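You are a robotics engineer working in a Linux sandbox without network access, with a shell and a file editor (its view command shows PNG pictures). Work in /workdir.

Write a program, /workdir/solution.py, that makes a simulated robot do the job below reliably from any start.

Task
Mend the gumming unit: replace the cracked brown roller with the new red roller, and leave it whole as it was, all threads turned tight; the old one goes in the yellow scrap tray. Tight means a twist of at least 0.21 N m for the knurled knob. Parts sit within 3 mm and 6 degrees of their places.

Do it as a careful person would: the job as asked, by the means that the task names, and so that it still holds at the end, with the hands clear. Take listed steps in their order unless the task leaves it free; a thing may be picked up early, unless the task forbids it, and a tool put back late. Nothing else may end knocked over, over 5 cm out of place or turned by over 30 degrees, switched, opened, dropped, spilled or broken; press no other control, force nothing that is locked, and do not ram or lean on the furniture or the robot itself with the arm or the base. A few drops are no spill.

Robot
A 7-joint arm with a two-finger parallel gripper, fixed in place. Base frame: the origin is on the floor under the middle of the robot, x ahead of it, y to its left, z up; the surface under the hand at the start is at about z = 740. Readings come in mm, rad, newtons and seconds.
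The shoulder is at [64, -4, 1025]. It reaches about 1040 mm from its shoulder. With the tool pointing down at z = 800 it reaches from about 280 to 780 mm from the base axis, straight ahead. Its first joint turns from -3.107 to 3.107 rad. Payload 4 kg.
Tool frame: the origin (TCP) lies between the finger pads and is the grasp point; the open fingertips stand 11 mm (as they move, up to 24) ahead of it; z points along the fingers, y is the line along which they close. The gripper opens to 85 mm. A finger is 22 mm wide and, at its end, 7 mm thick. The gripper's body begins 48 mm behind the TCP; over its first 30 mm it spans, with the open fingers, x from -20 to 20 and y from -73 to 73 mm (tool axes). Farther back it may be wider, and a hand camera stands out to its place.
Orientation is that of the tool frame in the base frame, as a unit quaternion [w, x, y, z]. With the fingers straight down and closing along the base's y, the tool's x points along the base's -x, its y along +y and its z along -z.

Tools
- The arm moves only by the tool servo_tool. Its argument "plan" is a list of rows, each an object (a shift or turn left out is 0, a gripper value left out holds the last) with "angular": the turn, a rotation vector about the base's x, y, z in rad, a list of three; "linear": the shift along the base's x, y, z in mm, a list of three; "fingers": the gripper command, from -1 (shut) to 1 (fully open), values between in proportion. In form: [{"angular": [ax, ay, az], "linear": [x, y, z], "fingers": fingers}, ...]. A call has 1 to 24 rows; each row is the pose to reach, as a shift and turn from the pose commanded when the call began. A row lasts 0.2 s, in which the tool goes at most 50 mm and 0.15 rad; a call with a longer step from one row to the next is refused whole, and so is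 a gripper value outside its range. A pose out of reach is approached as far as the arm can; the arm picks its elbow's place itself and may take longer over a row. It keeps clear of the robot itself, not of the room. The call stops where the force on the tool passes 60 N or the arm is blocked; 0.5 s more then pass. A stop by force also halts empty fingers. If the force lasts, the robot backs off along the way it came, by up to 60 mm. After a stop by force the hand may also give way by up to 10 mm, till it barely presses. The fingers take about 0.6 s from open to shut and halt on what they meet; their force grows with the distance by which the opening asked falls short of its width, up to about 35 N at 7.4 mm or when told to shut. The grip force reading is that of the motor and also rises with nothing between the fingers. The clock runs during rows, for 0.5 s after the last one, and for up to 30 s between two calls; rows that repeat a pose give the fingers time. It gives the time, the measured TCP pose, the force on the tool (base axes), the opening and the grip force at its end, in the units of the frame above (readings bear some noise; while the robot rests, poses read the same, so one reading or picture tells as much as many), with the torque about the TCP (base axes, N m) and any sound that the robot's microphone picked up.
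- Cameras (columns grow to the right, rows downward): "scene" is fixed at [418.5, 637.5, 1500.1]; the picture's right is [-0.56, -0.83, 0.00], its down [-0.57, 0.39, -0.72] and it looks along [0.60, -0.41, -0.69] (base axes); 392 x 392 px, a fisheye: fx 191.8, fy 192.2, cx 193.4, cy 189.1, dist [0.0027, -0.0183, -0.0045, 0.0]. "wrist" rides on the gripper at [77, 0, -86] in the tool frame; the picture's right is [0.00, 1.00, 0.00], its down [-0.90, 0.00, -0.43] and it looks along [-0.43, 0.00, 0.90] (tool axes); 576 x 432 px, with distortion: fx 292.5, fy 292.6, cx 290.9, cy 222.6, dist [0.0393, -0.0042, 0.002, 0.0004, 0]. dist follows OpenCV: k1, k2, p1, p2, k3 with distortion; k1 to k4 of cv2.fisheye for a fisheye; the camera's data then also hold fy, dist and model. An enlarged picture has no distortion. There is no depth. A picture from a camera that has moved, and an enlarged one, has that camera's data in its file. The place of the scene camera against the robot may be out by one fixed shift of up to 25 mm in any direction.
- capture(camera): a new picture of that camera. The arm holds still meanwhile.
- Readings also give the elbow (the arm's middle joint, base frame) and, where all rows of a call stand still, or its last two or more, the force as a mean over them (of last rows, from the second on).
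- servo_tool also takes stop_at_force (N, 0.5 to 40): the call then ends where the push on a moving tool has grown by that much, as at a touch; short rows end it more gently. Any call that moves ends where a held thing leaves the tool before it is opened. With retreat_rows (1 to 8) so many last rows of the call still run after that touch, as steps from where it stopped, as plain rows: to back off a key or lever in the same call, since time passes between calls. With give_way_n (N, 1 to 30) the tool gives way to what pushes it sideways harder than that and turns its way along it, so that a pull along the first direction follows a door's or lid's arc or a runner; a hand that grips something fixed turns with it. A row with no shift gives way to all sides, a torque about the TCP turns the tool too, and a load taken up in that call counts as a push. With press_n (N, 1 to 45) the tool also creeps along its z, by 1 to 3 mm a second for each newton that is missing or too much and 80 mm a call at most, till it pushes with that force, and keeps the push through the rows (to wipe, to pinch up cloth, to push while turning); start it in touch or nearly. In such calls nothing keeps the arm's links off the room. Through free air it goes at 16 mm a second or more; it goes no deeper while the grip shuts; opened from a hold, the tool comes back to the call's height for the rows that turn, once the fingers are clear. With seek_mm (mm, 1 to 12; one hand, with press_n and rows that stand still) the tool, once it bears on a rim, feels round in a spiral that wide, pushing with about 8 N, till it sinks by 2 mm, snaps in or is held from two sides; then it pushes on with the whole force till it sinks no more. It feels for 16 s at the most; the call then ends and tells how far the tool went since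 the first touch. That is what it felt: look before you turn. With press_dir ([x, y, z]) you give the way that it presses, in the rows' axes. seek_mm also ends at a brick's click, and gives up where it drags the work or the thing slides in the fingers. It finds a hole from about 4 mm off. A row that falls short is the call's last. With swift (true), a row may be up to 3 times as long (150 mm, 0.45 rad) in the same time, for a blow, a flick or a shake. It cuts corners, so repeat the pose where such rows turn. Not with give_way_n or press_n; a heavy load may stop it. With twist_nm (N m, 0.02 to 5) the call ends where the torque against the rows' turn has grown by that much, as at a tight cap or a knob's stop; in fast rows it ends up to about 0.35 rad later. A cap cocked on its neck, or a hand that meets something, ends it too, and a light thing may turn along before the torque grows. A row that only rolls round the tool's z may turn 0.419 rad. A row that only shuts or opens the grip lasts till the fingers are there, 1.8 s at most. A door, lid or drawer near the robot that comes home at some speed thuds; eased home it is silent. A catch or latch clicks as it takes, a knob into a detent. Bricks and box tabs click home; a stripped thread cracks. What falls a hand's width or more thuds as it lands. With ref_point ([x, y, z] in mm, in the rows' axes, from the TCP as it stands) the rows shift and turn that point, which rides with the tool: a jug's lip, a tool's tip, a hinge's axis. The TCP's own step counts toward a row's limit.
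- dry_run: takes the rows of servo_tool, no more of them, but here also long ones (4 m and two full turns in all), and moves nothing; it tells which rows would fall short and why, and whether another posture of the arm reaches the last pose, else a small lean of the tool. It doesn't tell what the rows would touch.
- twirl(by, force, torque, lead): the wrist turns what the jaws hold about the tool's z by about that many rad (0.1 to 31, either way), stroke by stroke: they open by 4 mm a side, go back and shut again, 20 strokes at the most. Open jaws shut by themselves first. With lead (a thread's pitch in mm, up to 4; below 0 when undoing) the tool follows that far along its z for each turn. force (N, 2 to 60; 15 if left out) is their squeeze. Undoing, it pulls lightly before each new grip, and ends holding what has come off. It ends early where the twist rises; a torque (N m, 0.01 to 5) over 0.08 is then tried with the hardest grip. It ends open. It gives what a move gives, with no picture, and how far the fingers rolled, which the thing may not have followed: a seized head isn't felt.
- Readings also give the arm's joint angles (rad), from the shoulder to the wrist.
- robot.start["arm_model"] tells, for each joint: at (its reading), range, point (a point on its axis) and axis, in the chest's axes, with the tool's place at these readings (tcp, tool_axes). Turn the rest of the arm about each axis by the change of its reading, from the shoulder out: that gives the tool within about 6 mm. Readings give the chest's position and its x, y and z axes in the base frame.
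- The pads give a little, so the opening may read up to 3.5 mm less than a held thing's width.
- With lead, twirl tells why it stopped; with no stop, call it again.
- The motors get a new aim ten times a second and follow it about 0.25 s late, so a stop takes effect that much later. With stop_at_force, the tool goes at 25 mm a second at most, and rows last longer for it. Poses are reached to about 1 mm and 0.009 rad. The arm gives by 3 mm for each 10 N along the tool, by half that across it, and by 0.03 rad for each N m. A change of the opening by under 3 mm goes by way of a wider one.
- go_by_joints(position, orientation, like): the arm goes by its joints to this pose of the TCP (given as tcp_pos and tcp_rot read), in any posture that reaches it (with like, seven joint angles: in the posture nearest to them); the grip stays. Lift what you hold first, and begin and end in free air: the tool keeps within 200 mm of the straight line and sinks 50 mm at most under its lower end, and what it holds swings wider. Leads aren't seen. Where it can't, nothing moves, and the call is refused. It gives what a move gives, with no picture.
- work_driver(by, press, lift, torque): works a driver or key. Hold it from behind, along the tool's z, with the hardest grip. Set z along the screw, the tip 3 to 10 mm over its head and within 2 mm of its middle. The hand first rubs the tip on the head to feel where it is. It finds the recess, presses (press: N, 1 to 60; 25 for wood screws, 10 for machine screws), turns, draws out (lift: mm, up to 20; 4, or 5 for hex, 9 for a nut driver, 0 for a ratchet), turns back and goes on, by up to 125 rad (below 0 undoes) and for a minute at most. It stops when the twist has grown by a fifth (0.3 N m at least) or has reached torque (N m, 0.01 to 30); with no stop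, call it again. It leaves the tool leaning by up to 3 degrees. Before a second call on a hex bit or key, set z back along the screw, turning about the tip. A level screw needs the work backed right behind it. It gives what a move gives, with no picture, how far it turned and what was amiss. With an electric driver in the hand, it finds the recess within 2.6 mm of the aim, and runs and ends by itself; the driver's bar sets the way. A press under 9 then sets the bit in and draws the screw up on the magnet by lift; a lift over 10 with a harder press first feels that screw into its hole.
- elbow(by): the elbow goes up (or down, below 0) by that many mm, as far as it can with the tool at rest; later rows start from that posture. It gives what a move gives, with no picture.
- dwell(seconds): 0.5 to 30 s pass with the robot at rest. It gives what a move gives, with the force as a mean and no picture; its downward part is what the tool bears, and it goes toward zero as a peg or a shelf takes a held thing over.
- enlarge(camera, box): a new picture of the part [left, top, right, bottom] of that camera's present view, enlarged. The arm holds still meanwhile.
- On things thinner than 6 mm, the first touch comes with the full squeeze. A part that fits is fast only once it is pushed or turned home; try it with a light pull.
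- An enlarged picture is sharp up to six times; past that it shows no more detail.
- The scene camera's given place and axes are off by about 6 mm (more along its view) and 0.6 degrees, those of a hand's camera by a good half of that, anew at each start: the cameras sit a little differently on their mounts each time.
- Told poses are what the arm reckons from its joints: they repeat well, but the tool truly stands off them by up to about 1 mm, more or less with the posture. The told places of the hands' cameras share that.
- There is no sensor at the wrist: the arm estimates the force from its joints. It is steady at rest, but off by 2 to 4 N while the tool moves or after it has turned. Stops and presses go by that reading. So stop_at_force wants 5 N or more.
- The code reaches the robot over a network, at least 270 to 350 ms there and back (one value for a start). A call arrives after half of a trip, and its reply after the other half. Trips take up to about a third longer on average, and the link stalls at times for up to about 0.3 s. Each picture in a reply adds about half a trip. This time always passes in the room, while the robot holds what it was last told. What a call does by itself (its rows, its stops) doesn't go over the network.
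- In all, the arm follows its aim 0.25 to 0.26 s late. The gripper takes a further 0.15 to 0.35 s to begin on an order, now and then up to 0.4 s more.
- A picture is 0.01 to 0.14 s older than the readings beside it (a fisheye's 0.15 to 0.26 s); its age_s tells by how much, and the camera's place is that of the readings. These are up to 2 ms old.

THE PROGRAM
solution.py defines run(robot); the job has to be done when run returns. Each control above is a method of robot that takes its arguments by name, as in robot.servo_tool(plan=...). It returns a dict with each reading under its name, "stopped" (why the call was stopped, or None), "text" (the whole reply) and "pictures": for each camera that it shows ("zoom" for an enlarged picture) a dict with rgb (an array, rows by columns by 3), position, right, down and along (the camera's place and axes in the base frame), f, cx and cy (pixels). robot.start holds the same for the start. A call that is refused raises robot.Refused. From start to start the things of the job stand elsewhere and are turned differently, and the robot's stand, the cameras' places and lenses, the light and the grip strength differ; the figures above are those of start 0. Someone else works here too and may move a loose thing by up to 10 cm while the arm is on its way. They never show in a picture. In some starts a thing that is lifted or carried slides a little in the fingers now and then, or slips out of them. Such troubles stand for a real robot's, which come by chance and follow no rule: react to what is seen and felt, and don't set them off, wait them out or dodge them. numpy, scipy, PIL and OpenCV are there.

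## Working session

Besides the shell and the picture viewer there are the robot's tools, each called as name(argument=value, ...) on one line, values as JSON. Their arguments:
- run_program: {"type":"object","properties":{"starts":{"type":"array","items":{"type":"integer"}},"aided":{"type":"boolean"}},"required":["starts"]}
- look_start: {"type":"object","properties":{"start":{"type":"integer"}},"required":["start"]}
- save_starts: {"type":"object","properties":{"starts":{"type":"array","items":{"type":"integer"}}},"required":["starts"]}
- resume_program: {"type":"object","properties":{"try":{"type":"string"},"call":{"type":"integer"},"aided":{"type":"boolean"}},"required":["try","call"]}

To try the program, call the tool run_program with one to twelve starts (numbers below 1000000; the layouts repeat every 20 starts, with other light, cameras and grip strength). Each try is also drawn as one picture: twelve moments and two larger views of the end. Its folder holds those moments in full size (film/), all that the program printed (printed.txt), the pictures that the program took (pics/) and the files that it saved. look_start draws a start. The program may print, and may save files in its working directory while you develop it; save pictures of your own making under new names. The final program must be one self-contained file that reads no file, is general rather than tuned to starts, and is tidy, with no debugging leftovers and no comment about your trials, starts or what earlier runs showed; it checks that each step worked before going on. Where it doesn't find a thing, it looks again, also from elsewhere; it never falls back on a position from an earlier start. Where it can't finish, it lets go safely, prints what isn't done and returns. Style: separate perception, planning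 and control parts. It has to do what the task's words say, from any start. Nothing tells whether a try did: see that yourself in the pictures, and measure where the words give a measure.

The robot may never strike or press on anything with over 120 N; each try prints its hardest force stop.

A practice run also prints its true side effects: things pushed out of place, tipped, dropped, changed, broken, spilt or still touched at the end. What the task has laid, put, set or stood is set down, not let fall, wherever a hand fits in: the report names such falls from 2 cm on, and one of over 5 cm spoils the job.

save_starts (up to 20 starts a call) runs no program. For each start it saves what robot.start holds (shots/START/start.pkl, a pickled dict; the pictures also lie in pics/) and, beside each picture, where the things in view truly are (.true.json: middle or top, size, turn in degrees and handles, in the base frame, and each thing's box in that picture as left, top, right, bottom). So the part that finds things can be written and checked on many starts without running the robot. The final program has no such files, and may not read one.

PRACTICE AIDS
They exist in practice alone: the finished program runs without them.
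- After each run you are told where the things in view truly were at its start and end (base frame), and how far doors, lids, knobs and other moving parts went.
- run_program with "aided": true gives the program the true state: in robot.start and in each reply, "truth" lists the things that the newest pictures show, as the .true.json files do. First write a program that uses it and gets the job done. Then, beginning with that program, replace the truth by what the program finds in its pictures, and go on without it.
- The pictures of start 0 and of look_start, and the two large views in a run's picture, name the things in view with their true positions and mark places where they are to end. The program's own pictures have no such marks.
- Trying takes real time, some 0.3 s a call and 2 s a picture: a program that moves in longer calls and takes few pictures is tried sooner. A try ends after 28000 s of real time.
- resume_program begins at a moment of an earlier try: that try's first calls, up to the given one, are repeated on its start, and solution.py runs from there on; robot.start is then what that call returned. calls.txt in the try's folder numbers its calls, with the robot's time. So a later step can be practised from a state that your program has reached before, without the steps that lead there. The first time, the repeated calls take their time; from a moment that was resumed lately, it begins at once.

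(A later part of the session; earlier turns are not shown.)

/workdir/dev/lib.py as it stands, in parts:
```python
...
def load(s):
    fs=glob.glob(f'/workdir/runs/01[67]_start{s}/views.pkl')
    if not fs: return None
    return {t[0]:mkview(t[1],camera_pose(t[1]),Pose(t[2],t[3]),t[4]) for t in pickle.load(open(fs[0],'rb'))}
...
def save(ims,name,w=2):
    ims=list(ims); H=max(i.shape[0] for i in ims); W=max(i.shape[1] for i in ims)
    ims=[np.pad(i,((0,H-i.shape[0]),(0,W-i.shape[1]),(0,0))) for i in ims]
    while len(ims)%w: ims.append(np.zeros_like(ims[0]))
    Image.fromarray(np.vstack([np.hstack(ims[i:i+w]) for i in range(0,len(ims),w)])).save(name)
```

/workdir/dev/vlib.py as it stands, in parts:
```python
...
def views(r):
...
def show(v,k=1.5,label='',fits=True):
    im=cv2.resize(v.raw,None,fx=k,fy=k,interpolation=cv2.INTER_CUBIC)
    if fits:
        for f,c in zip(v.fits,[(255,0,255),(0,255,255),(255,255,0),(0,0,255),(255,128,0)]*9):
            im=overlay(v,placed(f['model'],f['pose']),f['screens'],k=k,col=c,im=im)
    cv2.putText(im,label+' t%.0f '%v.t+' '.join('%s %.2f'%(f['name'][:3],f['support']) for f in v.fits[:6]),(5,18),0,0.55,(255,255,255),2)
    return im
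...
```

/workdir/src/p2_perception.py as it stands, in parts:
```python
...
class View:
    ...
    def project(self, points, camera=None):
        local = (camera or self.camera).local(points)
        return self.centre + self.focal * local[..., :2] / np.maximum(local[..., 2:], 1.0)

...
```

```bash
cd /workdir; for s in 42 46 54 57; do echo == $s; grep -n "INJECT.*left knob" runs/030_start$s/log.txt; grep "INSPECTED.*left knob" runs/030_start$s/log.txt | cut -c1-170 | head -9; done; cat > dev/t22.py <<'E'
from vlib import *
ims=[]
for s in (42,46,54,57):
    V=views(f'030_start{s}')
    wide=[v for v in V if abs(v.focal-292)<15 and v.fits and v.fits[0]['name']=='KNOB' and v.t>V[-1].t-330]
    print(s,[(V.index(v),round(v.t)) for v in wide])
    ks={tuple(k['centre'])+(k['yaw'],k.get('tilt')) for v in V[-40:] for k in v.truth if 'knob' in k['name']}; print(ks)
    v=[v for v in wide if v.camera.p[2]<1180][0]; im=show(v,1.4,str(s),fits=False)
    for k in ks:
        q=v.project(np.array(k[:3]))*1.4; cv2.circle(im,(int(q[0]),int(q[1])),25,(255,0,255),1)
    ims.append(im)
save(ims,'o.png',2)
E
cd dev; python3 t22.py
```

```text
== 42
55: 277.5 INJECT drop of left knob row 19 of 20
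 301.2 INSPECTED True left knob kind 0  (array([267.01, 436.26, 740.07]), 45, np.float64(0.0)) true ([266.0, 437.0, 749.0], 162.0, 0) v15
1217.9 INSPECTED False left knob kind 0  False true ([529.0, 395.0, 855.0], -154.0, 0) v106
1240.0 INSPECTED False left knob kind 0  False true ([529.0, 395.0, 855.0], -154.0, 0) v109
1256.0 INSPECTED False left knob kind 0  False true ([529.0, 395.0, 855.0], -154.0, 0) v111
1272.4 INSPECTED False left knob kind 0  False true ([529.0, 395.0, 855.0], -154.0, 0) v113
1295.4 INSPECTED False left knob kind 0  False true ([529.0, 395.0, 855.0], -154.0, 0) v116
1310.8 INSPECTED False left knob kind 0  False true ([529.0, 395.0, 855.0], -154.0, 0) v118
1325.0 INSPECTED False left knob kind 0  False true ([529.0, 395.0, 855.0], -154.0, 0) v120
1345.6 INSPECTED False left knob kind 0  False true ([529.0, 395.0, 855.0], -154.0, 0) v123
== 46
56: 293.5 INJECT drop of left knob row 18 of 20
 316.6 INSPECTED False left knob kind 0  False true ([538.0, 156.0, 761.0], 108.0, 48) v15
 336.4 INSPECTED False left knob kind 0  False true ([538.0, 156.0, 761.0], 108.0, 48) v18
 359.0 INSPECTED False left knob kind 0  False true ([538.0, 156.0, 761.0], 108.0, 48) v21
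 378.9 INSPECTED False left knob kind 0  False true ([553.0, 5.0, 849.0], -90.0, 0) v24
 396.8 INSPECTED False left knob kind 0  False true ([538.0, 156.0, 761.0], 108.0, 48) v26
 417.9 INSPECTED False left knob kind 0  False true ([553.0, 5.0, 849.0], -90.0, 0) v29
 433.6 INSPECTED False left knob kind 0  False true ([553.0, 5.0, 849.0], -90.0, 0) v31
 454.3 INSPECTED False left knob kind 0  False true ([538.0, 156.0, 761.0], 108.0, 48) v34
 483.5 INSPECTED False left knob kind 0  False true ([553.0, 5.0, 849.0], -90.0, 0) v38
== 54
618:1057.0 INJECT drop of left knob row 1 of 3
1076.7 INSPECTED False left knob kind 0  False true ([538.0, 29.0, 759.0], -105.0, 180) v87
1092.1 INSPECTED False left knob kind 0  False true ([538.0, 29.0, 759.0], -105.0, 180) v89
1107.2 INSPECTED False left knob kind 0  False true ([538.0, 29.0, 759.0], -105.0, 180) v91
1126.5 INSPECTED False left knob kind 0  False true ([538.0, 29.0, 759.0], -105.0, 180) v94
1145.4 INSPECTED False left knob kind 0  False true ([538.0, 29.0, 759.0], -105.0, 180) v97
1160.4 INSPECTED False left knob kind 0  False true ([538.0, 29.0, 759.0], -105.0, 180) v99
1180.5 INSPECTED False left knob kind 0  False true ([538.0, 29.0, 759.0], -105.0, 180) v102
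1195.2 INSPECTED False left knob kind 0  False true ([553.0, -145.0, 855.0], -156.0, 0) v104
1211.4 INSPECTED False left knob kind 0  False true ([553.0, -145.0, 855.0], -156.0, 0) v106
== 57
508:1006.9 INJECT drop of left knob row 0 of 12
1026.1 INSPECTED False left knob kind 0  False true ([584.0, -47.0, 761.0], -35.0, 48) v81
1043.1 INSPECTED False left knob kind 0  False true ([584.0, -47.0, 761.0], -35.0, 48) v83
1062.7 INSPECTED False left knob kind 0  False true ([584.0, -47.0, 761.0], -35.0, 48) v86
1079.7 INSPECTED False left knob kind 0  False true ([584.0, -47.0, 761.0], -35.0, 48) v88
1097.2 INSPECTED False left knob kind 0  False true ([584.0, -47.0, 761.0], -35.0, 48) v91
1115.6 INSPECTED False left knob kind 0  False true ([602.0, -146.0, 855.0], -89.0, 0) v94
1131.7 INSPECTED False left knob kind 0  False true ([602.0, -146.0, 855.0], -89.0, 0) v96
1148.6 INSPECTED False left knob kind 0  False true ([602.0, -146.0, 855.0], -89.0, 0) v98
1175.5 INSPECTED False left knob kind 0  False true ([602.0, -146.0, 855.0], -89.0, 0) v102
42 [(191, 1852), (198, 1903), (205, 1956), (212, 2012), (215, 2029), (222, 2083), (229, 2133), (232, 2154), (235, 2176)]
{(829.0, 350.0, 749.0, 160.0, 180), (529.0, 395.0, 855.0, -154.0, 0)}
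46 [(75, 747), (82, 800), (84, 814), (87, 835), (94, 885), (97, 906), (100, 926), (107, 977), (112, 1016), (113, 1027), (120, 1077)]
{(538.0, 156.0, 761.0, 108.0, 48), (553.0, 5.0, 849.0, -90.0, 0)}
54 [(164, 1624), (165, 1633), (168, 1654), (170, 1668), (175, 1702), (178, 1722), (181, 1740), (188, 1793), (195, 1847), (202, 1900), (203, 1907), (206, 1929)]
{(538.0, 29.0, 759.0, -105.0, 180), (553.0, -145.0, 855.0, -156.0, 0)}
57 [(153, 1550), (156, 1571), (162, 1614), (167, 1650), (172, 1684), (175, 1703), (182, 1754), (183, 1758), (190, 1809), (193, 1835), (196, 1857)]
{(602.0, -146.0, 855.0, -89.0, 0), (584.0, -47.0, 761.0, -35.0, 48)}
```

View /workdir/dev/o.png

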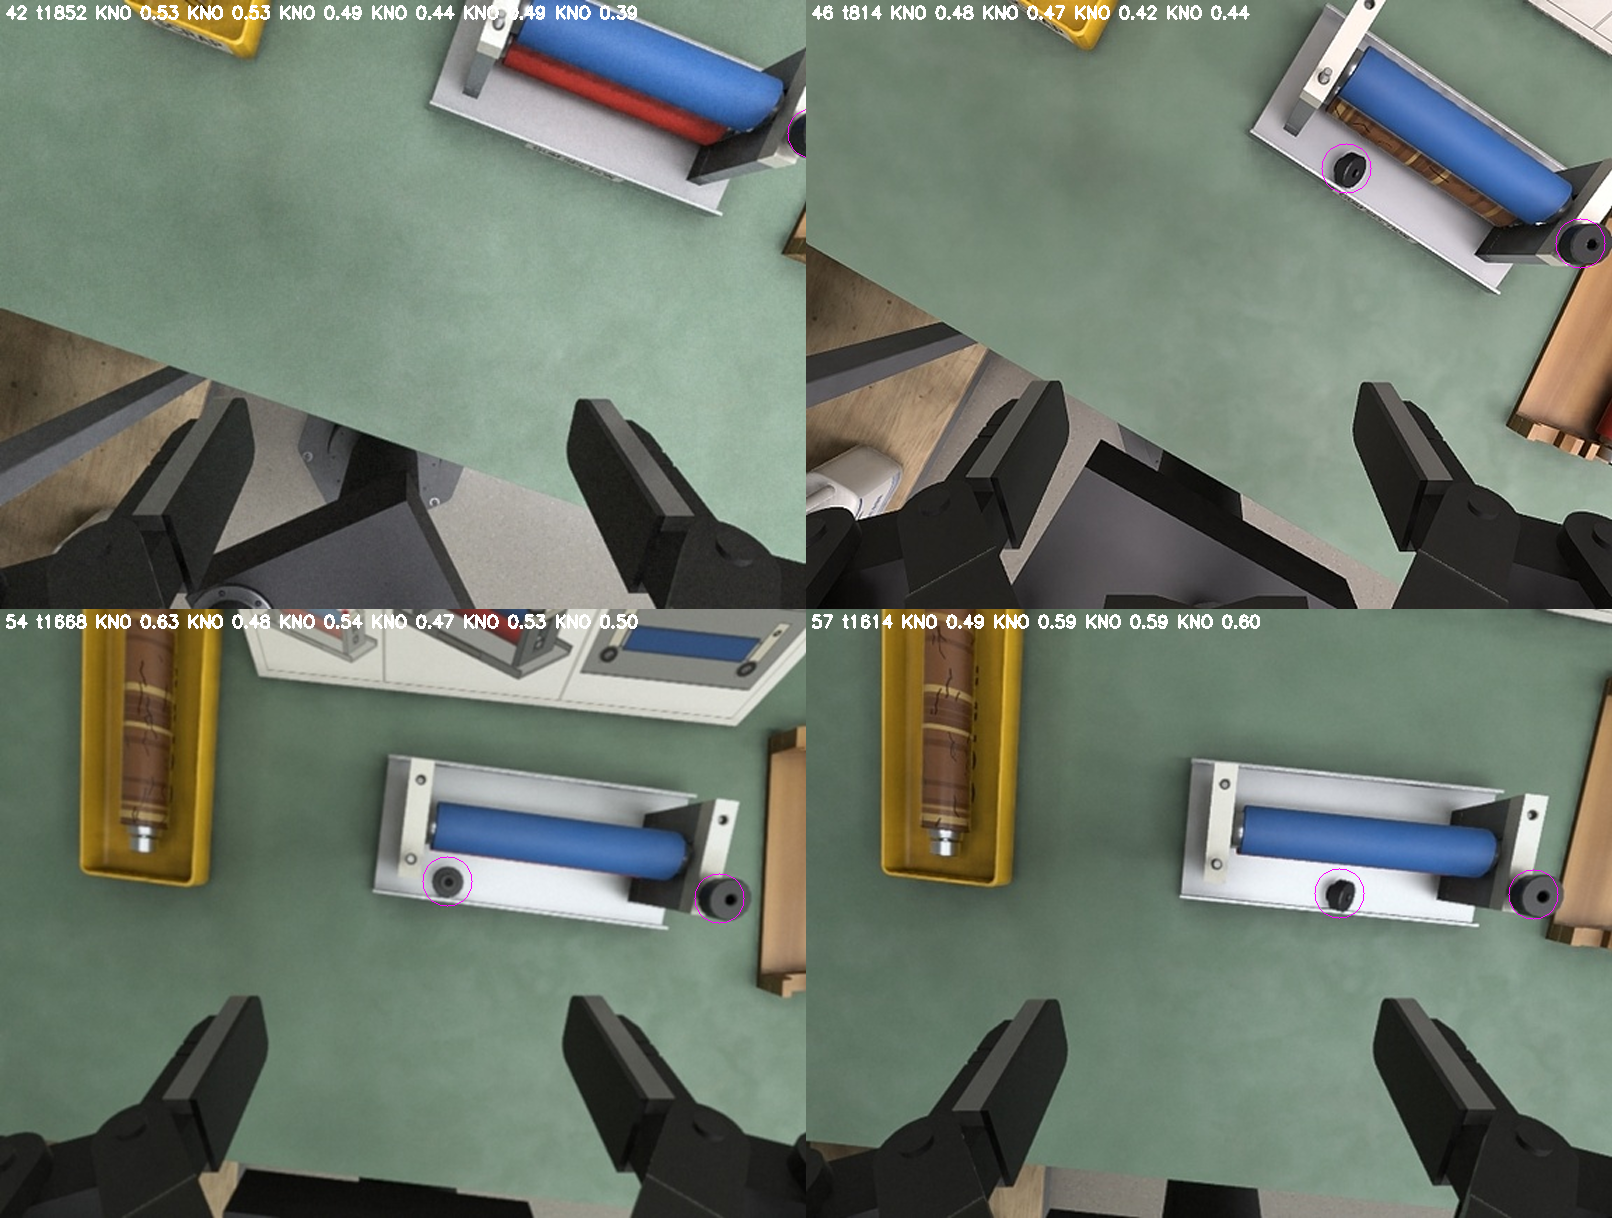

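```bash
cd /workdir/dev && cat > t23.py <<'E'
from vlib import *
ims=[]
for s,ids in ((46,(15,18,21)),(54,(87,89,91)),(57,(81,83,86))):
    V=views(f'030_start{s}')
    for i in ids:
        f=max(V[i].fits,key=lambda f:f['support']); k=[k for k in V[i].truth+V[i+1].truth if 'knob' in k['name'] and k['centre'][2]<800]
        print(s,i,'guess',V[i].fits[0]['guess'].p,'best %.2f'%f['support'],f['pose'].p,k and k[0]['centre'])
        if i==ids[0] or i==ids[1]: ims+=[show(V[i],0.75,str(s),fits=False),show(V[i+1],0.75,str(s),fits=False)]
save(ims,'o.png',4)
E
python3 t23.py; grep -n "INJECT\|INSPECTED True\|TROUBLE in [lr]" ../runs/030_start42/log.txt | cut -c1-190; python3 - <<'E'
import pickle
V=pickle.load(open('/workdir/runs/030_start42/views.pkl','rb')); last=None
for v in V:
    ks=sorted(tuple(k['centre']) for k in v['truth'] if 'knob' in k['name'])
    if ks!=last and v['t']<1250: print(round(v['t']),ks); last=ks
E
```

```text
46 15 guess [554.2  214.04 843.97] best 0.28 [547.99 215.21 848.62] [538.0, 156.0, 761.0]
46 18 guess [561.03 213.4  843.86] best 0.30 [555.44 214.31 843.04] [538.0, 156.0, 761.0]
46 21 guess [541.42 223.2  838.6 ] best 0.30 [542.03 223.67 836.58] [538.0, 156.0, 761.0]
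54 87 guess [726.   129.98 743.08] best 0.42 [723.61 133.59 752.19] [538.0, 29.0, 759.0]
54 89 guess [555.7   64.41 843.36] best 0.25 [551.14  70.   835.  ] [538.0, 29.0, 759.0]
54 91 guess [704.57 118.46 743.08] best 0.39 [705.04 120.48 743.22] [538.0, 29.0, 759.0]
57 81 guess [599.24  65.67 848.54] best 0.24 [593.13  62.23 841.8 ] [584.0, -47.0, 761.0]
57 83 guess [671.83  88.55 743.07] best 0.41 [676.23  82.55 735.12] [584.0, -47.0, 761.0]
57 86 guess [595.92  65.01 848.63] best 0.33 [587.8   63.69 842.34] [584.0, -47.0, 761.0]
31:  50.5 INSPECTED True red roller kind 0  (array([677.45, 311.34, 762.71]), 120, np.float64(0.0)) true ([677.0, 312.0, 764.0], -60.0, 0) v8
55: 277.5 INJECT drop of left knob row 19 of 20
104: 301.2 INSPECTED True left knob kind 0  (array([267.01, 436.26, 740.07]), 45, np.float64(0.0)) true ([266.0, 437.0, 749.0], 162.0, 0) v15
125: 540.9 INJECT drop of right knob row 14 of 20
173: 562.9 INSPECTED True right knob kind 3  (array([329.44, 321.61, 740.07]), 45, np.float64(0.0)) true ([329.0, 322.0, 749.0], 52.0, 180) v21
220: 620.1 INJECT drop of right keeper row 2 of 6
245: 646.6 INSPECTED True right keeper kind 0  (array([484.83, 273.61, 740.07]), 41, np.float64(0.0)) true ([484.0, 275.0, 747.0], -49.0, 0) v31
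334: 755.0 INJECT drop of red roller row 4 of 14
337: 760.4 TROUBLE in lay_down it slipped out of the fingers
354: 776.5 INSPECTED True red roller kind 0  (array([ 55.67, 552.19, 758.07]), 72, np.float64(0.0)) true ([55.0, 553.0, 758.0], -108.0, 173) v48
400: 835.4 INJECT drop of blue roller row 1 of 2
402: 839.4 TROUBLE in lift it slipped out of the fingers
421: 858.8 INSPECTED True blue roller kind 0  (array([534.83, 234.05, 758.07]), 147, np.float64(0.0)) true ([534.0, 235.0, 761.0], -33.0, 13) v58
478: 927.1 INSPECTED True right keeper kind 0  (array([448.16, 302.65, 740.07]), 39, np.float64(0.0)) true ([448.0, 304.0, 747.0], -51.0, 0) v67
489: 942.0 INJECT drop of right keeper row 2 of 5
491: 945.8 TROUBLE in lift it slipped out of the fingers
511: 966.4 INSPECTED True right keeper kind 0  (array([449.22, 302.72, 740.07]), 37, np.float64(0.0)) true ([449.0, 304.0, 747.0], -53.0, 0) v73
523: 981.1 INJECT drop of right keeper row 2 of 5
525: 984.9 TROUBLE in lift it slipped out of the fingers
544:1006.5 INSPECTED True right keeper kind 0  (array([453.25, 286.4 , 740.07]), 56, np.float64(0.0)) true ([453.0, 287.0, 747.0], -34.0, 0) v79
1930:1837.2 TROUBLE in recover the left knob is nowhere to be seen
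2586:2175.5 TROUBLE in recover the left knob is nowhere to be seen
9 [(380.0, 543.0, 849.0), (529.0, 395.0, 849.0)]
287 [(266.0, 437.0, 749.0), (529.0, 395.0, 849.0)]
550 [(266.0, 437.0, 749.0), (329.0, 322.0, 749.0)]
763 [(329.0, 322.0, 749.0), (829.0, 350.0, 749.0)]
1103 [(472.0, 277.0, 894.0), (829.0, 350.0, 749.0)]
1118 [(474.0, 279.0, 753.0), (829.0, 350.0, 749.0)]
1146 [(425.0, 282.0, 890.0), (829.0, 350.0, 749.0)]
1162 [(425.0, 281.0, 749.0), (829.0, 350.0, 749.0)]
1184 [(529.0, 394.0, 886.0), (829.0, 350.0, 749.0)]
1198 [(529.0, 395.0, 855.0), (829.0, 350.0, 749.0)]
```

View /workdir/dev/o.png

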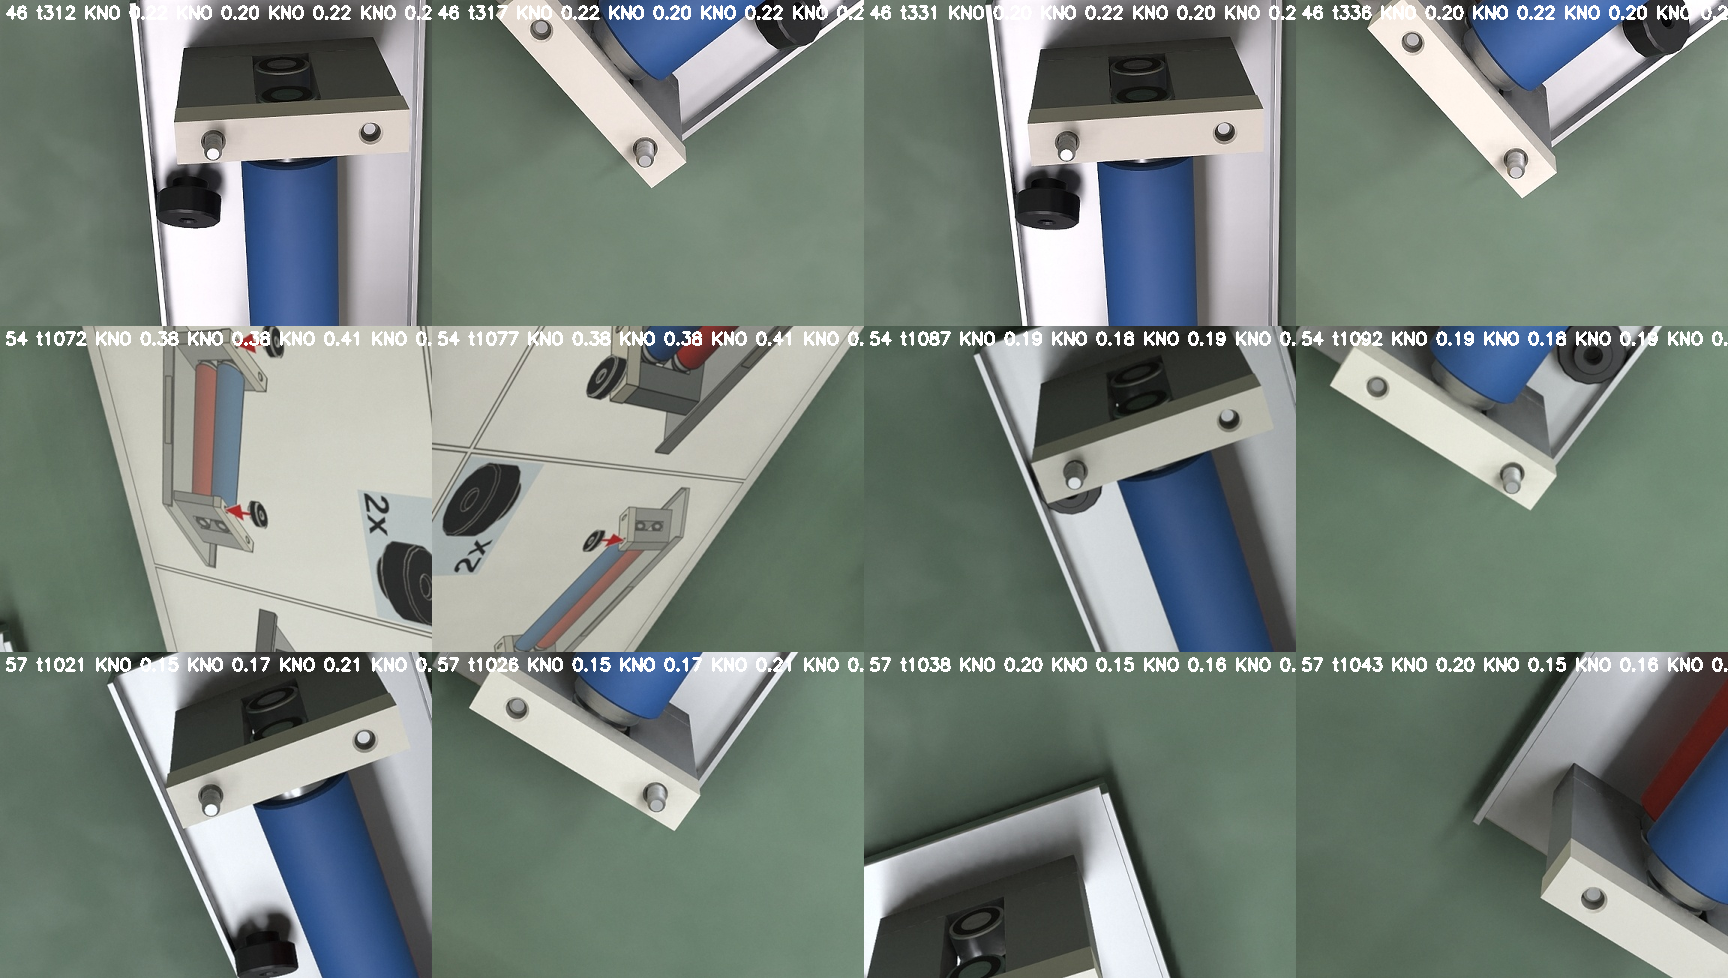

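```bash
cd /workdir && ls && ls src dev && wc -l src/* && cat src/p0_head* src/p1_geometry*
```

```text
__pycache__
build.sh
dev
o.png
pics
runs
shots
solution.py
src
start0
tab.py
dev:
base.py
c1.py
cams.pkl
e1.py
e10.py
e2.py
e3.py
e4.py
e5.py
e6.py
e7.py
e8.py
e9.py
ed.py
lib.py
mos.py
o.png
o1.png
ov1.py
probe.py
probe2.py
res.py
shapes.py
src_v1
src_v2
src_v3
sv.py
t1.py
t10.py
t11.py
t12.py
t13.py
t14.py
t15.py
t16.py
t17.py
t18.py
t19.py
t2.py
t20.py
t21.py
t22.py
t23.py
t3.py
t4.py
t5.py
t6.py
t7.py
t8.py
t9.py
tail.py
vlib.py

src:
p0_head.py
p1_geometry.py
p2_perception.py
p3_planning.py
p4_control.py
p5_job.py
   17 src/p0_head.py
  411 src/p1_geometry.py
  396 src/p2_perception.py
  195 src/p3_planning.py
  307 src/p4_control.py
  386 src/p5_job.py
 1712 total
"""Mends the gumming unit: swaps the cracked brown roller for the red one and puts the unit together again.

The unit is a frame with two cheeks. The rollers lie one on the other in the cheeks' slots; on each cheek a keeper
bar sits over a pin and a stud, and a knurled knob on the stud holds it down. Every part is located by fitting the
edges of its shape to pictures of the wrist camera, is set down by feel, and is looked at again afterwards.
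"""

from contextlib import suppress
from dataclasses import dataclass, field
from functools import partial
from itertools import product

import cv2
import numpy as np
from scipy import ndimage
from scipy.spatial.transform import Rotation


# ======================================================================================
# Geometry: poses, solids and the shapes of the parts (mm, rad)
# ======================================================================================

UP = np.array([0.0, 0.0, 1.0])


def turn(vector):
    return Rotation.from_rotvec(vector).as_matrix()


def turn_vector(matrix):
    return Rotation.from_matrix(matrix).as_rotvec()


def wrap(angle):
    return (angle + np.pi) % (2 * np.pi) - np.pi


class Pose:
    """A rigid placement: p is the origin, the columns of R are the axes."""

    def __init__(self, p=(0, 0, 0), R=None):
        self.p = np.array(p, float)
        self.R = np.eye(3) if R is None else np.array(R, float)

    @classmethod
    def level(cls, p, yaw=0.0):
        return cls(p, turn(UP * yaw))

    def __matmul__(self, other):
        return Pose(self(other.p), self.R @ other.R)

    def __call__(self, points):
        return np.asarray(points, float) @ self.R.T + self.p

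    def local(self, points):
        return (np.asarray(points, float) - self.p) @ self.R

    def inverse(self):
        return Pose(-self.p @ self.R, self.R.T)

    def shifted(self, shift):
        return Pose(self.p + shift, self.R)

    def raised(self, height):
        return self.shifted(UP * height)

    def at_height(self, z):
        return self.raised(z - self.p[2])

    def nudged(self, step):
        """Shifted and turned along its own axes by (x, y, z, about x, about y, about z)."""
        return self @ Pose(step[:3], turn(step[3:]))

    def turned(self, yaw):
        return Pose(self.p, turn(UP * yaw) @ self.R)

    def levelled(self):
        return Pose.level(self.p, self.yaw)

    @property
    def tilt(self):
        return np.arccos(np.clip(self.R[2, 2], -1, 1))

    @property
    def yaw(self):
        return np.arctan2(-self.R[0, 1], self.R[1, 1])


class Box:
    """A block along the axes of its part."""

    def __init__(self, corner, opposite):
        self.lo, self.hi = np.minimum(corner, opposite).astype(float), np.maximum(corner, opposite).astype(float)

    def distance(self, points):
        return np.linalg.norm(np.maximum(0, np.maximum(self.lo - points, points - self.hi)), axis=1)

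    def edges(self, eye, step):
        """Points along the edges, each with the direction of its edge."""
        points, directions = [], []
        corners = np.array(np.meshgrid(*zip(self.lo, self.hi))).reshape(3, -1).T
        for axis, direction in enumerate(np.eye(3)):
            length = self.hi[axis] - self.lo[axis]
            count = int(length / step)
            for corner in corners:
                if corner[axis] == self.lo[axis] and count:
                    points.append(corner + np.outer((np.arange(count) + 0.5) * length / count, direction))
                    directions.append(np.tile(direction, (count, 1)))
        return np.vstack(points), np.vstack(directions)

    def hides(self, eye, points):
        rays = points - eye + 1e-9
        a, b = (self.lo + 0.1 - eye) / rays, (self.hi - 0.1 - eye) / rays
        return np.maximum(np.minimum(a, b).max(1), 0) < np.minimum(np.maximum(a, b).min(1), 1)


class Rod:
    """A cylinder along one axis of its part. One of no length is a ring drawn on a face."""

    def __init__(self, axis, start, end, radius, centre=(0, 0, 0)):
        self.axis = np.eye(3)[axis]
        self.across = np.delete(np.eye(3), axis, 0)
        self.start, self.end = sorted((start, end))
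        self.radius, self.centre = radius, np.array(centre, float)

    def distance(self, points):
        along = (points - self.centre) @ self.axis
        out = np.linalg.norm((points - self.centre) @ self.across.T, axis=1) - self.radius
        return np.hypot(np.maximum(out, 0), np.maximum(0, np.maximum(self.start - along, along - self.end)))

    def edges(self, eye, step):
        """Points along the rims and along the two sides as seen from the eye."""
        angles = np.linspace(0, 2 * np.pi, max(12, int(2 * np.pi * self.radius / step)), endpoint=False)
        spokes = np.c_[np.cos(angles), np.sin(angles)] @ self.across
        points = [self.centre + self.axis * at + self.radius * spokes for at in {self.start, self.end}]
        directions = [np.cross(self.axis, spokes)] * len(points)
        sight = self.across @ (eye - self.centre)
        count = int((self.end - self.start) / step)
        if count and np.hypot(*sight) > self.radius:
            along = self.start + (np.arange(count) + 0.5) * (self.end - self.start) / count
            for side in (-1, 1):
                angle = np.arctan2(sight[1], sight[0]) + side * np.arccos(self.radius / np.hypot(*sight))
                spoke = np.array([np.cos(angle), np.sin(angle)]) @ self.across
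                points.append(self.centre + self.radius * spoke + np.outer(along, self.axis))
                directions.append(np.tile(self.axis, (count, 1)))
        return np.vstack(points), np.vstack(directions)

    def hides(self, eye, points):
        if self.end - self.start < 0.3:
            return np.zeros(len(points), bool)
        origin, rays = eye - self.centre, points - eye + 1e-9
        ends = (np.array([[self.start + 0.1], [self.end - 0.1]]) - origin @ self.axis) / (rays @ self.axis)
        o, r = self.across @ origin, rays @ self.across.T
        a, b = (r * r).sum(1), r @ o
        half = np.sqrt(np.maximum(b * b - a * (o @ o - (self.radius - 0.1) ** 2), 0))
        return np.maximum(np.maximum(ends.min(0), (-b - half) / a), 0) < \
            np.minimum(np.minimum(ends.max(0), (-b + half) / a), 1)


@dataclass
class Body:
    """Solids at a pose."""
    solids: list
    pose: Pose

    def hides(self, eye, points):
        eye, points = self.pose.local(eye), self.pose.local(points)
        return np.any([solid.hides(eye, points) for solid in self.solids], axis=0)

    def distance(self, points):
        points = self.pose.local(points)
        return np.min([solid.distance(points) for solid in self.solids], axis=0)

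    def edges(self, eye, step):
        found = [solid.edges(self.pose.local(eye), step) for solid in self.solids]
        return self.pose(np.vstack([f[0] for f in found])), np.vstack([f[1] for f in found]) @ self.pose.R.T

    def wire(self):
        """Points that outline the body."""
        return self.edges(self.pose.p + 1000 * UP, 4.0)[0]


def placed(bodies, pose):
    return [Body(body.solids, pose @ body.pose) for body in bodies]


SIDES = (1, -1)
BENCH_Z = 740.0

# The frame's origin is on the bench under its middle: x runs from the studs to the pins, y along the rollers.
CHEEK_Y, CHEEK_TOP, KEEPER_TOP, STUD_X, STUD_TOP, PIN_TOP = 105.0, 86.0, 100.0, -27.0, 111.0, 96.0
FRAME = [Box((-57.2, -134.7, 0), (57.2, 134.7, 9))]
for side in SIDES:
    y = side * CHEEK_Y
    FRAME += [Box((side * 57.2, -134.7, 0), (side * 59.8, 134.7, 19.7)), Box((-11.8, y - 7, 9), (11.8, y + 7, 27)),
              Box((-40, y - 7, 9), (-11.8, y + 7, CHEEK_TOP)), Box((11.8, y - 7, 9), (40, y + 7, CHEEK_TOP))]
    for x, top in ((STUD_X, STUD_TOP), (-STUD_X, PIN_TOP)):
        FRAME += [Rod(2, CHEEK_TOP, top - 1, 3, (x, y, 0)), Rod(2, top, top, 2, (x, y, 0))]

# Keeper, knob and tray have their origin in the middle of their underside, a roller in the middle of its axis.
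KEEPER = [Box((-40, -7.85, 0), (40, 7.85, 14))] + \
    [Rod(2, z, z, r, (side * STUD_X, 0, 0)) for side in SIDES for z, r in ((0, 4.2), (0.8, 3.4), (13.2, 3.4), (14, 4.2))]
KNOB = [Rod(2, 0, 6, 8), Rod(2, 7, 17, 14)] + [Rod(2, z, z, r) for z, r in ((0, 4.3), (6, 13), (18, 13), (18, 4.3))]
THREAD_PITCH, THREAD_LENGTH = 1.0, 6.0
ROLLER_RADIUS, ROLLER_HALF = 18.0, 111.0
ROLLER = [Rod(0, -89, 89, ROLLER_RADIUS), Rod(0, -90, 90, 17)] + \
    [Rod(0, side * a, side * b, r) for side in SIDES for a, b, r in ((90, 95.9, 13), (99.5, ROLLER_HALF, 11.2))]
TRAY_FLOOR, TRAY_INSIDE = 4.0, (134, 47, 32)
TRAY = [Box((-125, side * 47, 0), (125, side * 50, 30)) for side in SIDES] + \
    [Box((side * 132, -40, 0), (side * 135, 40, 30)) for side in SIDES]

# The hand, in the tool's axes.
CAMERA_MOUNT = Pose((77, 0, -86), turn((0, -0.4445, 0)) @ turn((0, 0, np.pi / 2)))
WRIST_BACK = 309.5


def fingertip(opening):
    """How far the fingertips stand ahead of the TCP."""
    return np.sqrt(57.5 ** 2 - (opening / 2 - 5.5) ** 2) - 33


def fingers(opening):
    gap, tip = opening / 2, fingertip(opening)
    blocks = ((11, 0, 7.5, 0, 38), (13.5, 4, 15, 15, 45), (14, 4, 25, 36, 60), (14, 10, 32, 44, 70))
    return [Box((-half, side * (gap + inner), tip - near), (half, side * (gap + outer), tip - far))
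            for side in SIDES for half, inner, outer, near, far in blocks]


def hand(opening):
    return fingers(opening) + [Box((-20, -72, -85), (20, 72, -48)), Rod(2, -WRIST_BACK, -78, 45),
                               Box((45, -30, -115), (95, 30, -76))]


def stance(heading, pitch=0.0, roll=0.0):
    """Tool axes with the fingers down and the camera toward heading; pitch raises the camera."""
    return turn(UP * heading) @ turn((0, -pitch, 0)) @ turn((roll + np.pi, 0, 0))


def heading_of(R):
    return np.arctan2(R[1, 0], R[0, 0])


@dataclass(eq=False)
class Grasp:
    pose: Pose                      # of the tool, in the thing's axes
    width: float                    # between the pads
    opening: float                  # of the fingers as they pass the thing
    cost: float = 0.0               # how much worse it is than the best
    tilt: Pose = field(default_factory=Pose)    # the thing's axes as it will be set down, in its present ones
    tips_to: "Kind" = None          # the way up that it then has, if that is another

    @property
    def after(self):
        """The tool's pose in the axes of the thing as it is set down."""
        return self.tilt.inverse() @ self.pose


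@dataclass(eq=False)
class Kind:
    """A shape that lies one way up. Its axes are level when it rests on the bench."""
    solids: list
    lie: Pose = field(default_factory=Pose)     # of the solids in these axes
    rest: float = 0.0               # height of the origin over the surface that it lies on
    turns: tuple = (0, np.pi)       # turns about the vertical after which it looks the same
    doubt: tuple = ()               # how far off a pose from an earlier look may be, along and about its axes
    scope: tuple = ()               # how far off a first sighting may be
    trials: tuple = (0,)            # turns from a first sighting that are worth a try
    swing: float = 0.0              # how far it may have turned where it is not found in its place
    patch: tuple = ()               # limits of length and width of its patch of colour, seen from above
    entry: float = 0.0              # height of its origin in the frame at which it can first touch on the way in
    grasps: tuple = ()              # for carrying it as it lies
    tips: tuple = ()                # for tipping it toward upright

    def at(self, pose):
        return Body(self.solids, pose @ self.lie)

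    @property
    def plain_grasps(self):
        return [grasp for grasp in self.grasps if grasp.cost < 0.4]


def grasps_at(point, headings, width, low, leans=((0, 0),), shifts=(0,), spare=14, cost=0.0):
    """Grasps at a point, or shifted toward the heading, with the fingertips' lowest corner at the height low.

    A lean is a pitch and a roll; a rolled hand turns the thing along as it shuts. The first lean and shift are best.
    """
    grasps = []
    for heading, (pitch, roll), shift in product(headings, leans, shifts):
        pivot = Pose.level(point, heading).nudged((shift, 0, 0, 0, 0, 0))
        tilt = pivot.nudged((0, 0, 0, roll, 0, 0)) @ pivot.inverse()
        pose = tilt @ Pose(pivot.p, stance(heading, pitch))
        dip = max(np.abs(pose.R[2]) @ (11, gap / 2 + 7.5, fingertip(gap)) for gap in (width, width + spare))
        pose = pose.nudged((0, 0, (low + dip - pose.p[2]) / pose.R[2, 2], 0, 0, 0))
        extra = abs(shift - shifts[0]) / 15 + 20 * (pitch - leans[0][0]) ** 2 + 6 * abs(roll)
        grasps.append(Grasp(pose, width, width + spare, cost + extra, tilt))
    return tuple(grasps)


def tipping_grasps(kind, tips_to, point, width, opening):
    """The hand leans toward the thing's x as it takes it, and the other way as it sets it down."""
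    tilt = kind.lie @ tips_to.lie.inverse()
    poses = [Pose(point, stance(heading, share * tilt.tilt)).nudged((0, 0, 4.5 - fingertip(width), 0, 0, 0))
             for heading, share in ((np.pi, 0.61), (0, -0.39))]
    ways = [Pose().turned(yaw) for yaw in kind.turns]
    return tuple(Grasp(way @ pose, width, opening, 0.3 * rank, way @ tilt, tips_to)
                 for way in ways for rank, pose in enumerate(poses))


ALL_ROUND = tuple(np.arange(8) * np.pi / 4)
ALONG, ACROSS = (0, np.pi), (np.pi / 2, -np.pi / 2)
QUARTER_OVER = turn((0, np.pi / 2, 0))
PITCHES = ((0, 0), (0.35, 0), (-0.35, 0))
LEANS = PITCHES + ((0, 0.3), (0, -0.3))
ROLLER_LEANS = ((0.3, 0), (0.43, 0), (0, 0), (0.3, 0.2), (0.3, -0.2), (0.15, 0.35), (0.15, -0.35))

FRAME_KIND = Kind(FRAME, doubt=(5, 5, 1, 0, 0, 0.03), swing=0.6)
TRAY_KIND = Kind(TRAY, doubt=(3, 8, 1, 0, 0, 0.04), patch=((230, 330), (80, 140)))
ROLLER_KIND = Kind(ROLLER, rest=ROLLER_RADIUS, doubt=(8, 8, 4, 0, 0, 0.04), scope=(12, 8, 12, 0, 0.12, 0.04),
                   patch=((110, 240), (22, 64)), entry=CHEEK_TOP + 14,
                   grasps=grasps_at((0, 0, 0), ALONG, 36, -14.4, ROLLER_LEANS, (4, 39, -31), spare=18))
END_GRASPS = grasps_at((0, 0, 0), ALONG, 36, -14.4, ROLLER_LEANS[:1], (40, -40, 60, -60, 78, -78, 88, -88), spare=18)
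KEEPER_KIND = Kind(KEEPER, doubt=(5, 5, 0.7, 0, 0, 0.06), scope=(5, 5, 8, 0.1, 0.2, 0.08), swing=np.pi / 2,
                   entry=STUD_TOP, grasps=grasps_at((0, 0, 7), ALONG, 16, 7.5)
                   + grasps_at((0, 0, 7), ALONG, 16, 3, LEANS, (0, 25, -25), cost=1))
KEEPER_ON_SIDE = Kind(KEEPER, lie=Pose((-7, 0, 7.85), QUARTER_OVER @ turn(UP * np.pi / 2)), trials=(np.pi / 2,),
                      doubt=KEEPER_KIND.doubt, scope=(5, 5, 8, 0.2, 0.1, 0.08),
                      grasps=grasps_at((0, 0, 7), ACROSS, 14, 3.5, LEANS, (0, 25, -25)))
KNOB_KIND = Kind(KNOB, turns=ALL_ROUND, doubt=(5, 5, 0.7, 0, 0, 0), scope=(6, 6, 6, 0.05, 0.05, 0),
                 entry=STUD_TOP, grasps=grasps_at((0, 0, 12), ALL_ROUND, 28, 3.6, PITCHES, (0, 7, -7)))
KNOB_ON_SIDE = Kind(KNOB, lie=Pose((-12, 0, 13.6), QUARTER_OVER), turns=(0,), trials=np.arange(12) * np.pi / 6,
                    doubt=(5, 5, 0.7, 0, 0, 0.15), scope=(6, 6, 6, 0, 0.05, 0.25),
                    grasps=grasps_at((0, 0, 13.6), ALONG, 28, 3.6, LEANS)
                    + grasps_at((-3, 0, 13.6), ACROSS, 18, 3.1, PITCHES))
KNOB_LEANING = Kind(KNOB, lie=Pose((-9, 0, 5.5), turn((0, 0.84, 0))), turns=(0,), trials=KNOB_ON_SIDE.trials,
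                    doubt=KNOB_ON_SIDE.doubt, scope=KNOB_ON_SIDE.scope,
                    grasps=grasps_at((0, 0, 13.5), ALONG, 28, 3.6, LEANS))
KNOB_INVERTED = Kind(KNOB, lie=Pose((0, 0, 18), QUARTER_OVER @ QUARTER_OVER), turns=ALL_ROUND, doubt=KNOB_KIND.doubt,
                     scope=KNOB_KIND.scope, grasps=grasps_at((0, 0, 7), ALL_ROUND, 28, 2.6, PITCHES, (0, 7, -7)))
KEEPER_ON_SIDE.tips = tipping_grasps(KEEPER_ON_SIDE, KEEPER_KIND, (4.5, 0, 13), 80, 85)
KNOB_ON_SIDE.tips = tipping_grasps(KNOB_ON_SIDE, KNOB_KIND, (0.5, 0, 13.6), 28, 42)
KNOB_LEANING.tips = tipping_grasps(KNOB_LEANING, KNOB_KIND, (0.5, 0, 13.8), 28, 42)
KNOB_INVERTED.tips = tipping_grasps(KNOB_INVERTED, KNOB_ON_SIDE, (0, 0, 13.2), 28, 42)


class Thing:
    def __init__(self, name, kinds, colour=None, seat=None):
        self.name, self.colour = name, colour
        self.kinds = kinds          # the ways up that it can lie, the right one first
        self.kind = kinds[0]
        self.seat = seat            # where it belongs in the frame
        self.place = seat           # where it is in the frame, while it is there
        self.pose = None            # where it was last known to be, while it is not
        self.spot = None            # the place on the bench that is kept free for it
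        self.missed = []            # the grasps that have failed where it lies now

    @property
    def upright(self):
        return self.kind is self.kinds[0]


class Scene:
    """What is known of the things of the job."""

    def __init__(self):
        lower, upper = (Pose.level((0, 0, z), np.pi / 2) for z in (38, 74))
        self.frame, self.tray = Thing("frame", [FRAME_KIND]), Thing("scrap tray", [TRAY_KIND], "yellow")
        self.old = Thing("brown roller", [ROLLER_KIND], "brown", lower)
        self.new = Thing("red roller", [ROLLER_KIND], "red", lower)
        self.upper = Thing("blue roller", [ROLLER_KIND], "blue", upper)
        self.new.place = None
        self.keepers, self.knobs = [], []
        for name, y in (("left", CHEEK_Y), ("right", -CHEEK_Y)):
            self.keepers.append(Thing(f"{name} keeper", [KEEPER_KIND, KEEPER_ON_SIDE], "grey", Pose((0, y, CHEEK_TOP))))
            self.knobs.append(Thing(f"{name} knob", [KNOB_KIND, KNOB_LEANING, KNOB_ON_SIDE, KNOB_INVERTED], "grey",
                                    Pose((STUD_X, y, KEEPER_TOP))))
        self.parts = [self.old, self.new, self.upper, *self.keepers, *self.knobs]
        self.bench = BENCH_Z
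        self.held, self.grasp = None, None      # the part in the hand, and how it was taken
        self.grip = None                        # its pose in the tool's axes
        self.lost = None                        # a part that has fallen and has not been found yet

    def pose_of(self, thing):
        return self.frame.pose @ thing.place if thing.place and self.frame.pose else thing.pose

    def put(self, part, pose):
        """Notes where a part was found, in its seat or elsewhere."""
        if part.kind.turns is ALL_ROUND:
            pose = pose.nudged((0, 0, 0, 0, 0, self.frame.pose.yaw - pose.yaw))
        places = (self.frame.pose.inverse() @ pose.turned(yaw) for yaw in part.kind.turns)
        place = min(places, key=lambda place: abs(wrap(place.yaw - part.seat.yaw)))
        off = part.seat.inverse() @ place
        seated = part.upright and np.hypot(*off.p[:2]) < 5 and -4 < off.p[2] < part.kind.entry - part.seat.p[2] + 2 \
            and abs(off.yaw) < 0.1
        part.pose, part.place = pose, place if seated else None
        if seated and part.kind is KNOB_KIND:
            part.place = Pose(place.p)

    def in_tray(self, part):
        half = ROLLER_HALF if part.kind is ROLLER_KIND else 0
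        ends = self.tray.pose.local(self.pose_of(part)([(-half, 0, 0), (half, 0, 0)]))
        return bool((np.abs(ends) < TRAY_INSIDE).all())

    def lies_free(self, part):
        """Whether the part lies on the bench, well clear of the unit and the tray."""
        if part is self.held or part.place or self.in_tray(part) or part.pose.p[2] > self.bench + part.kind.rest + 4:
            return False
        outline = part.kind.at(part.pose).wire()
        return all(thing.kind.at(thing.pose).distance(outline).min() > 20 for thing in (self.frame, self.tray))

    def has_slid(self):
        """Whether the held part sits much otherwise in the fingers than it was taken."""
        change = self.grip @ self.grasp.after
        return np.linalg.norm(change.p) > 5 or np.linalg.norm(turn_vector(change.R)) > 0.2

    def model(self, thing):
        """The thing's bodies in its own axes; the frame comes with the parts that are in it."""
        inside = [part for part in self.parts if part.place and thing is self.frame]
        return [thing.kind.at(Pose())] + [part.kind.at(part.place) for part in inside]

    def others(self, thing):
        """The bodies that stand apart from the thing, as far as it is known where."""
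        return [other.kind.at(self.pose_of(other)) for other in (self.frame, self.tray, *self.parts)
                if other not in (thing, self.held, self.lost) and self.pose_of(other)
                and not (other.place and thing is self.frame)]

    def screens(self, thing, view):
        """The bodies that can hide the thing."""
        return self.others(thing) + ([self.held.kind.at(view.tool @ self.grip)] if self.held else [])
```

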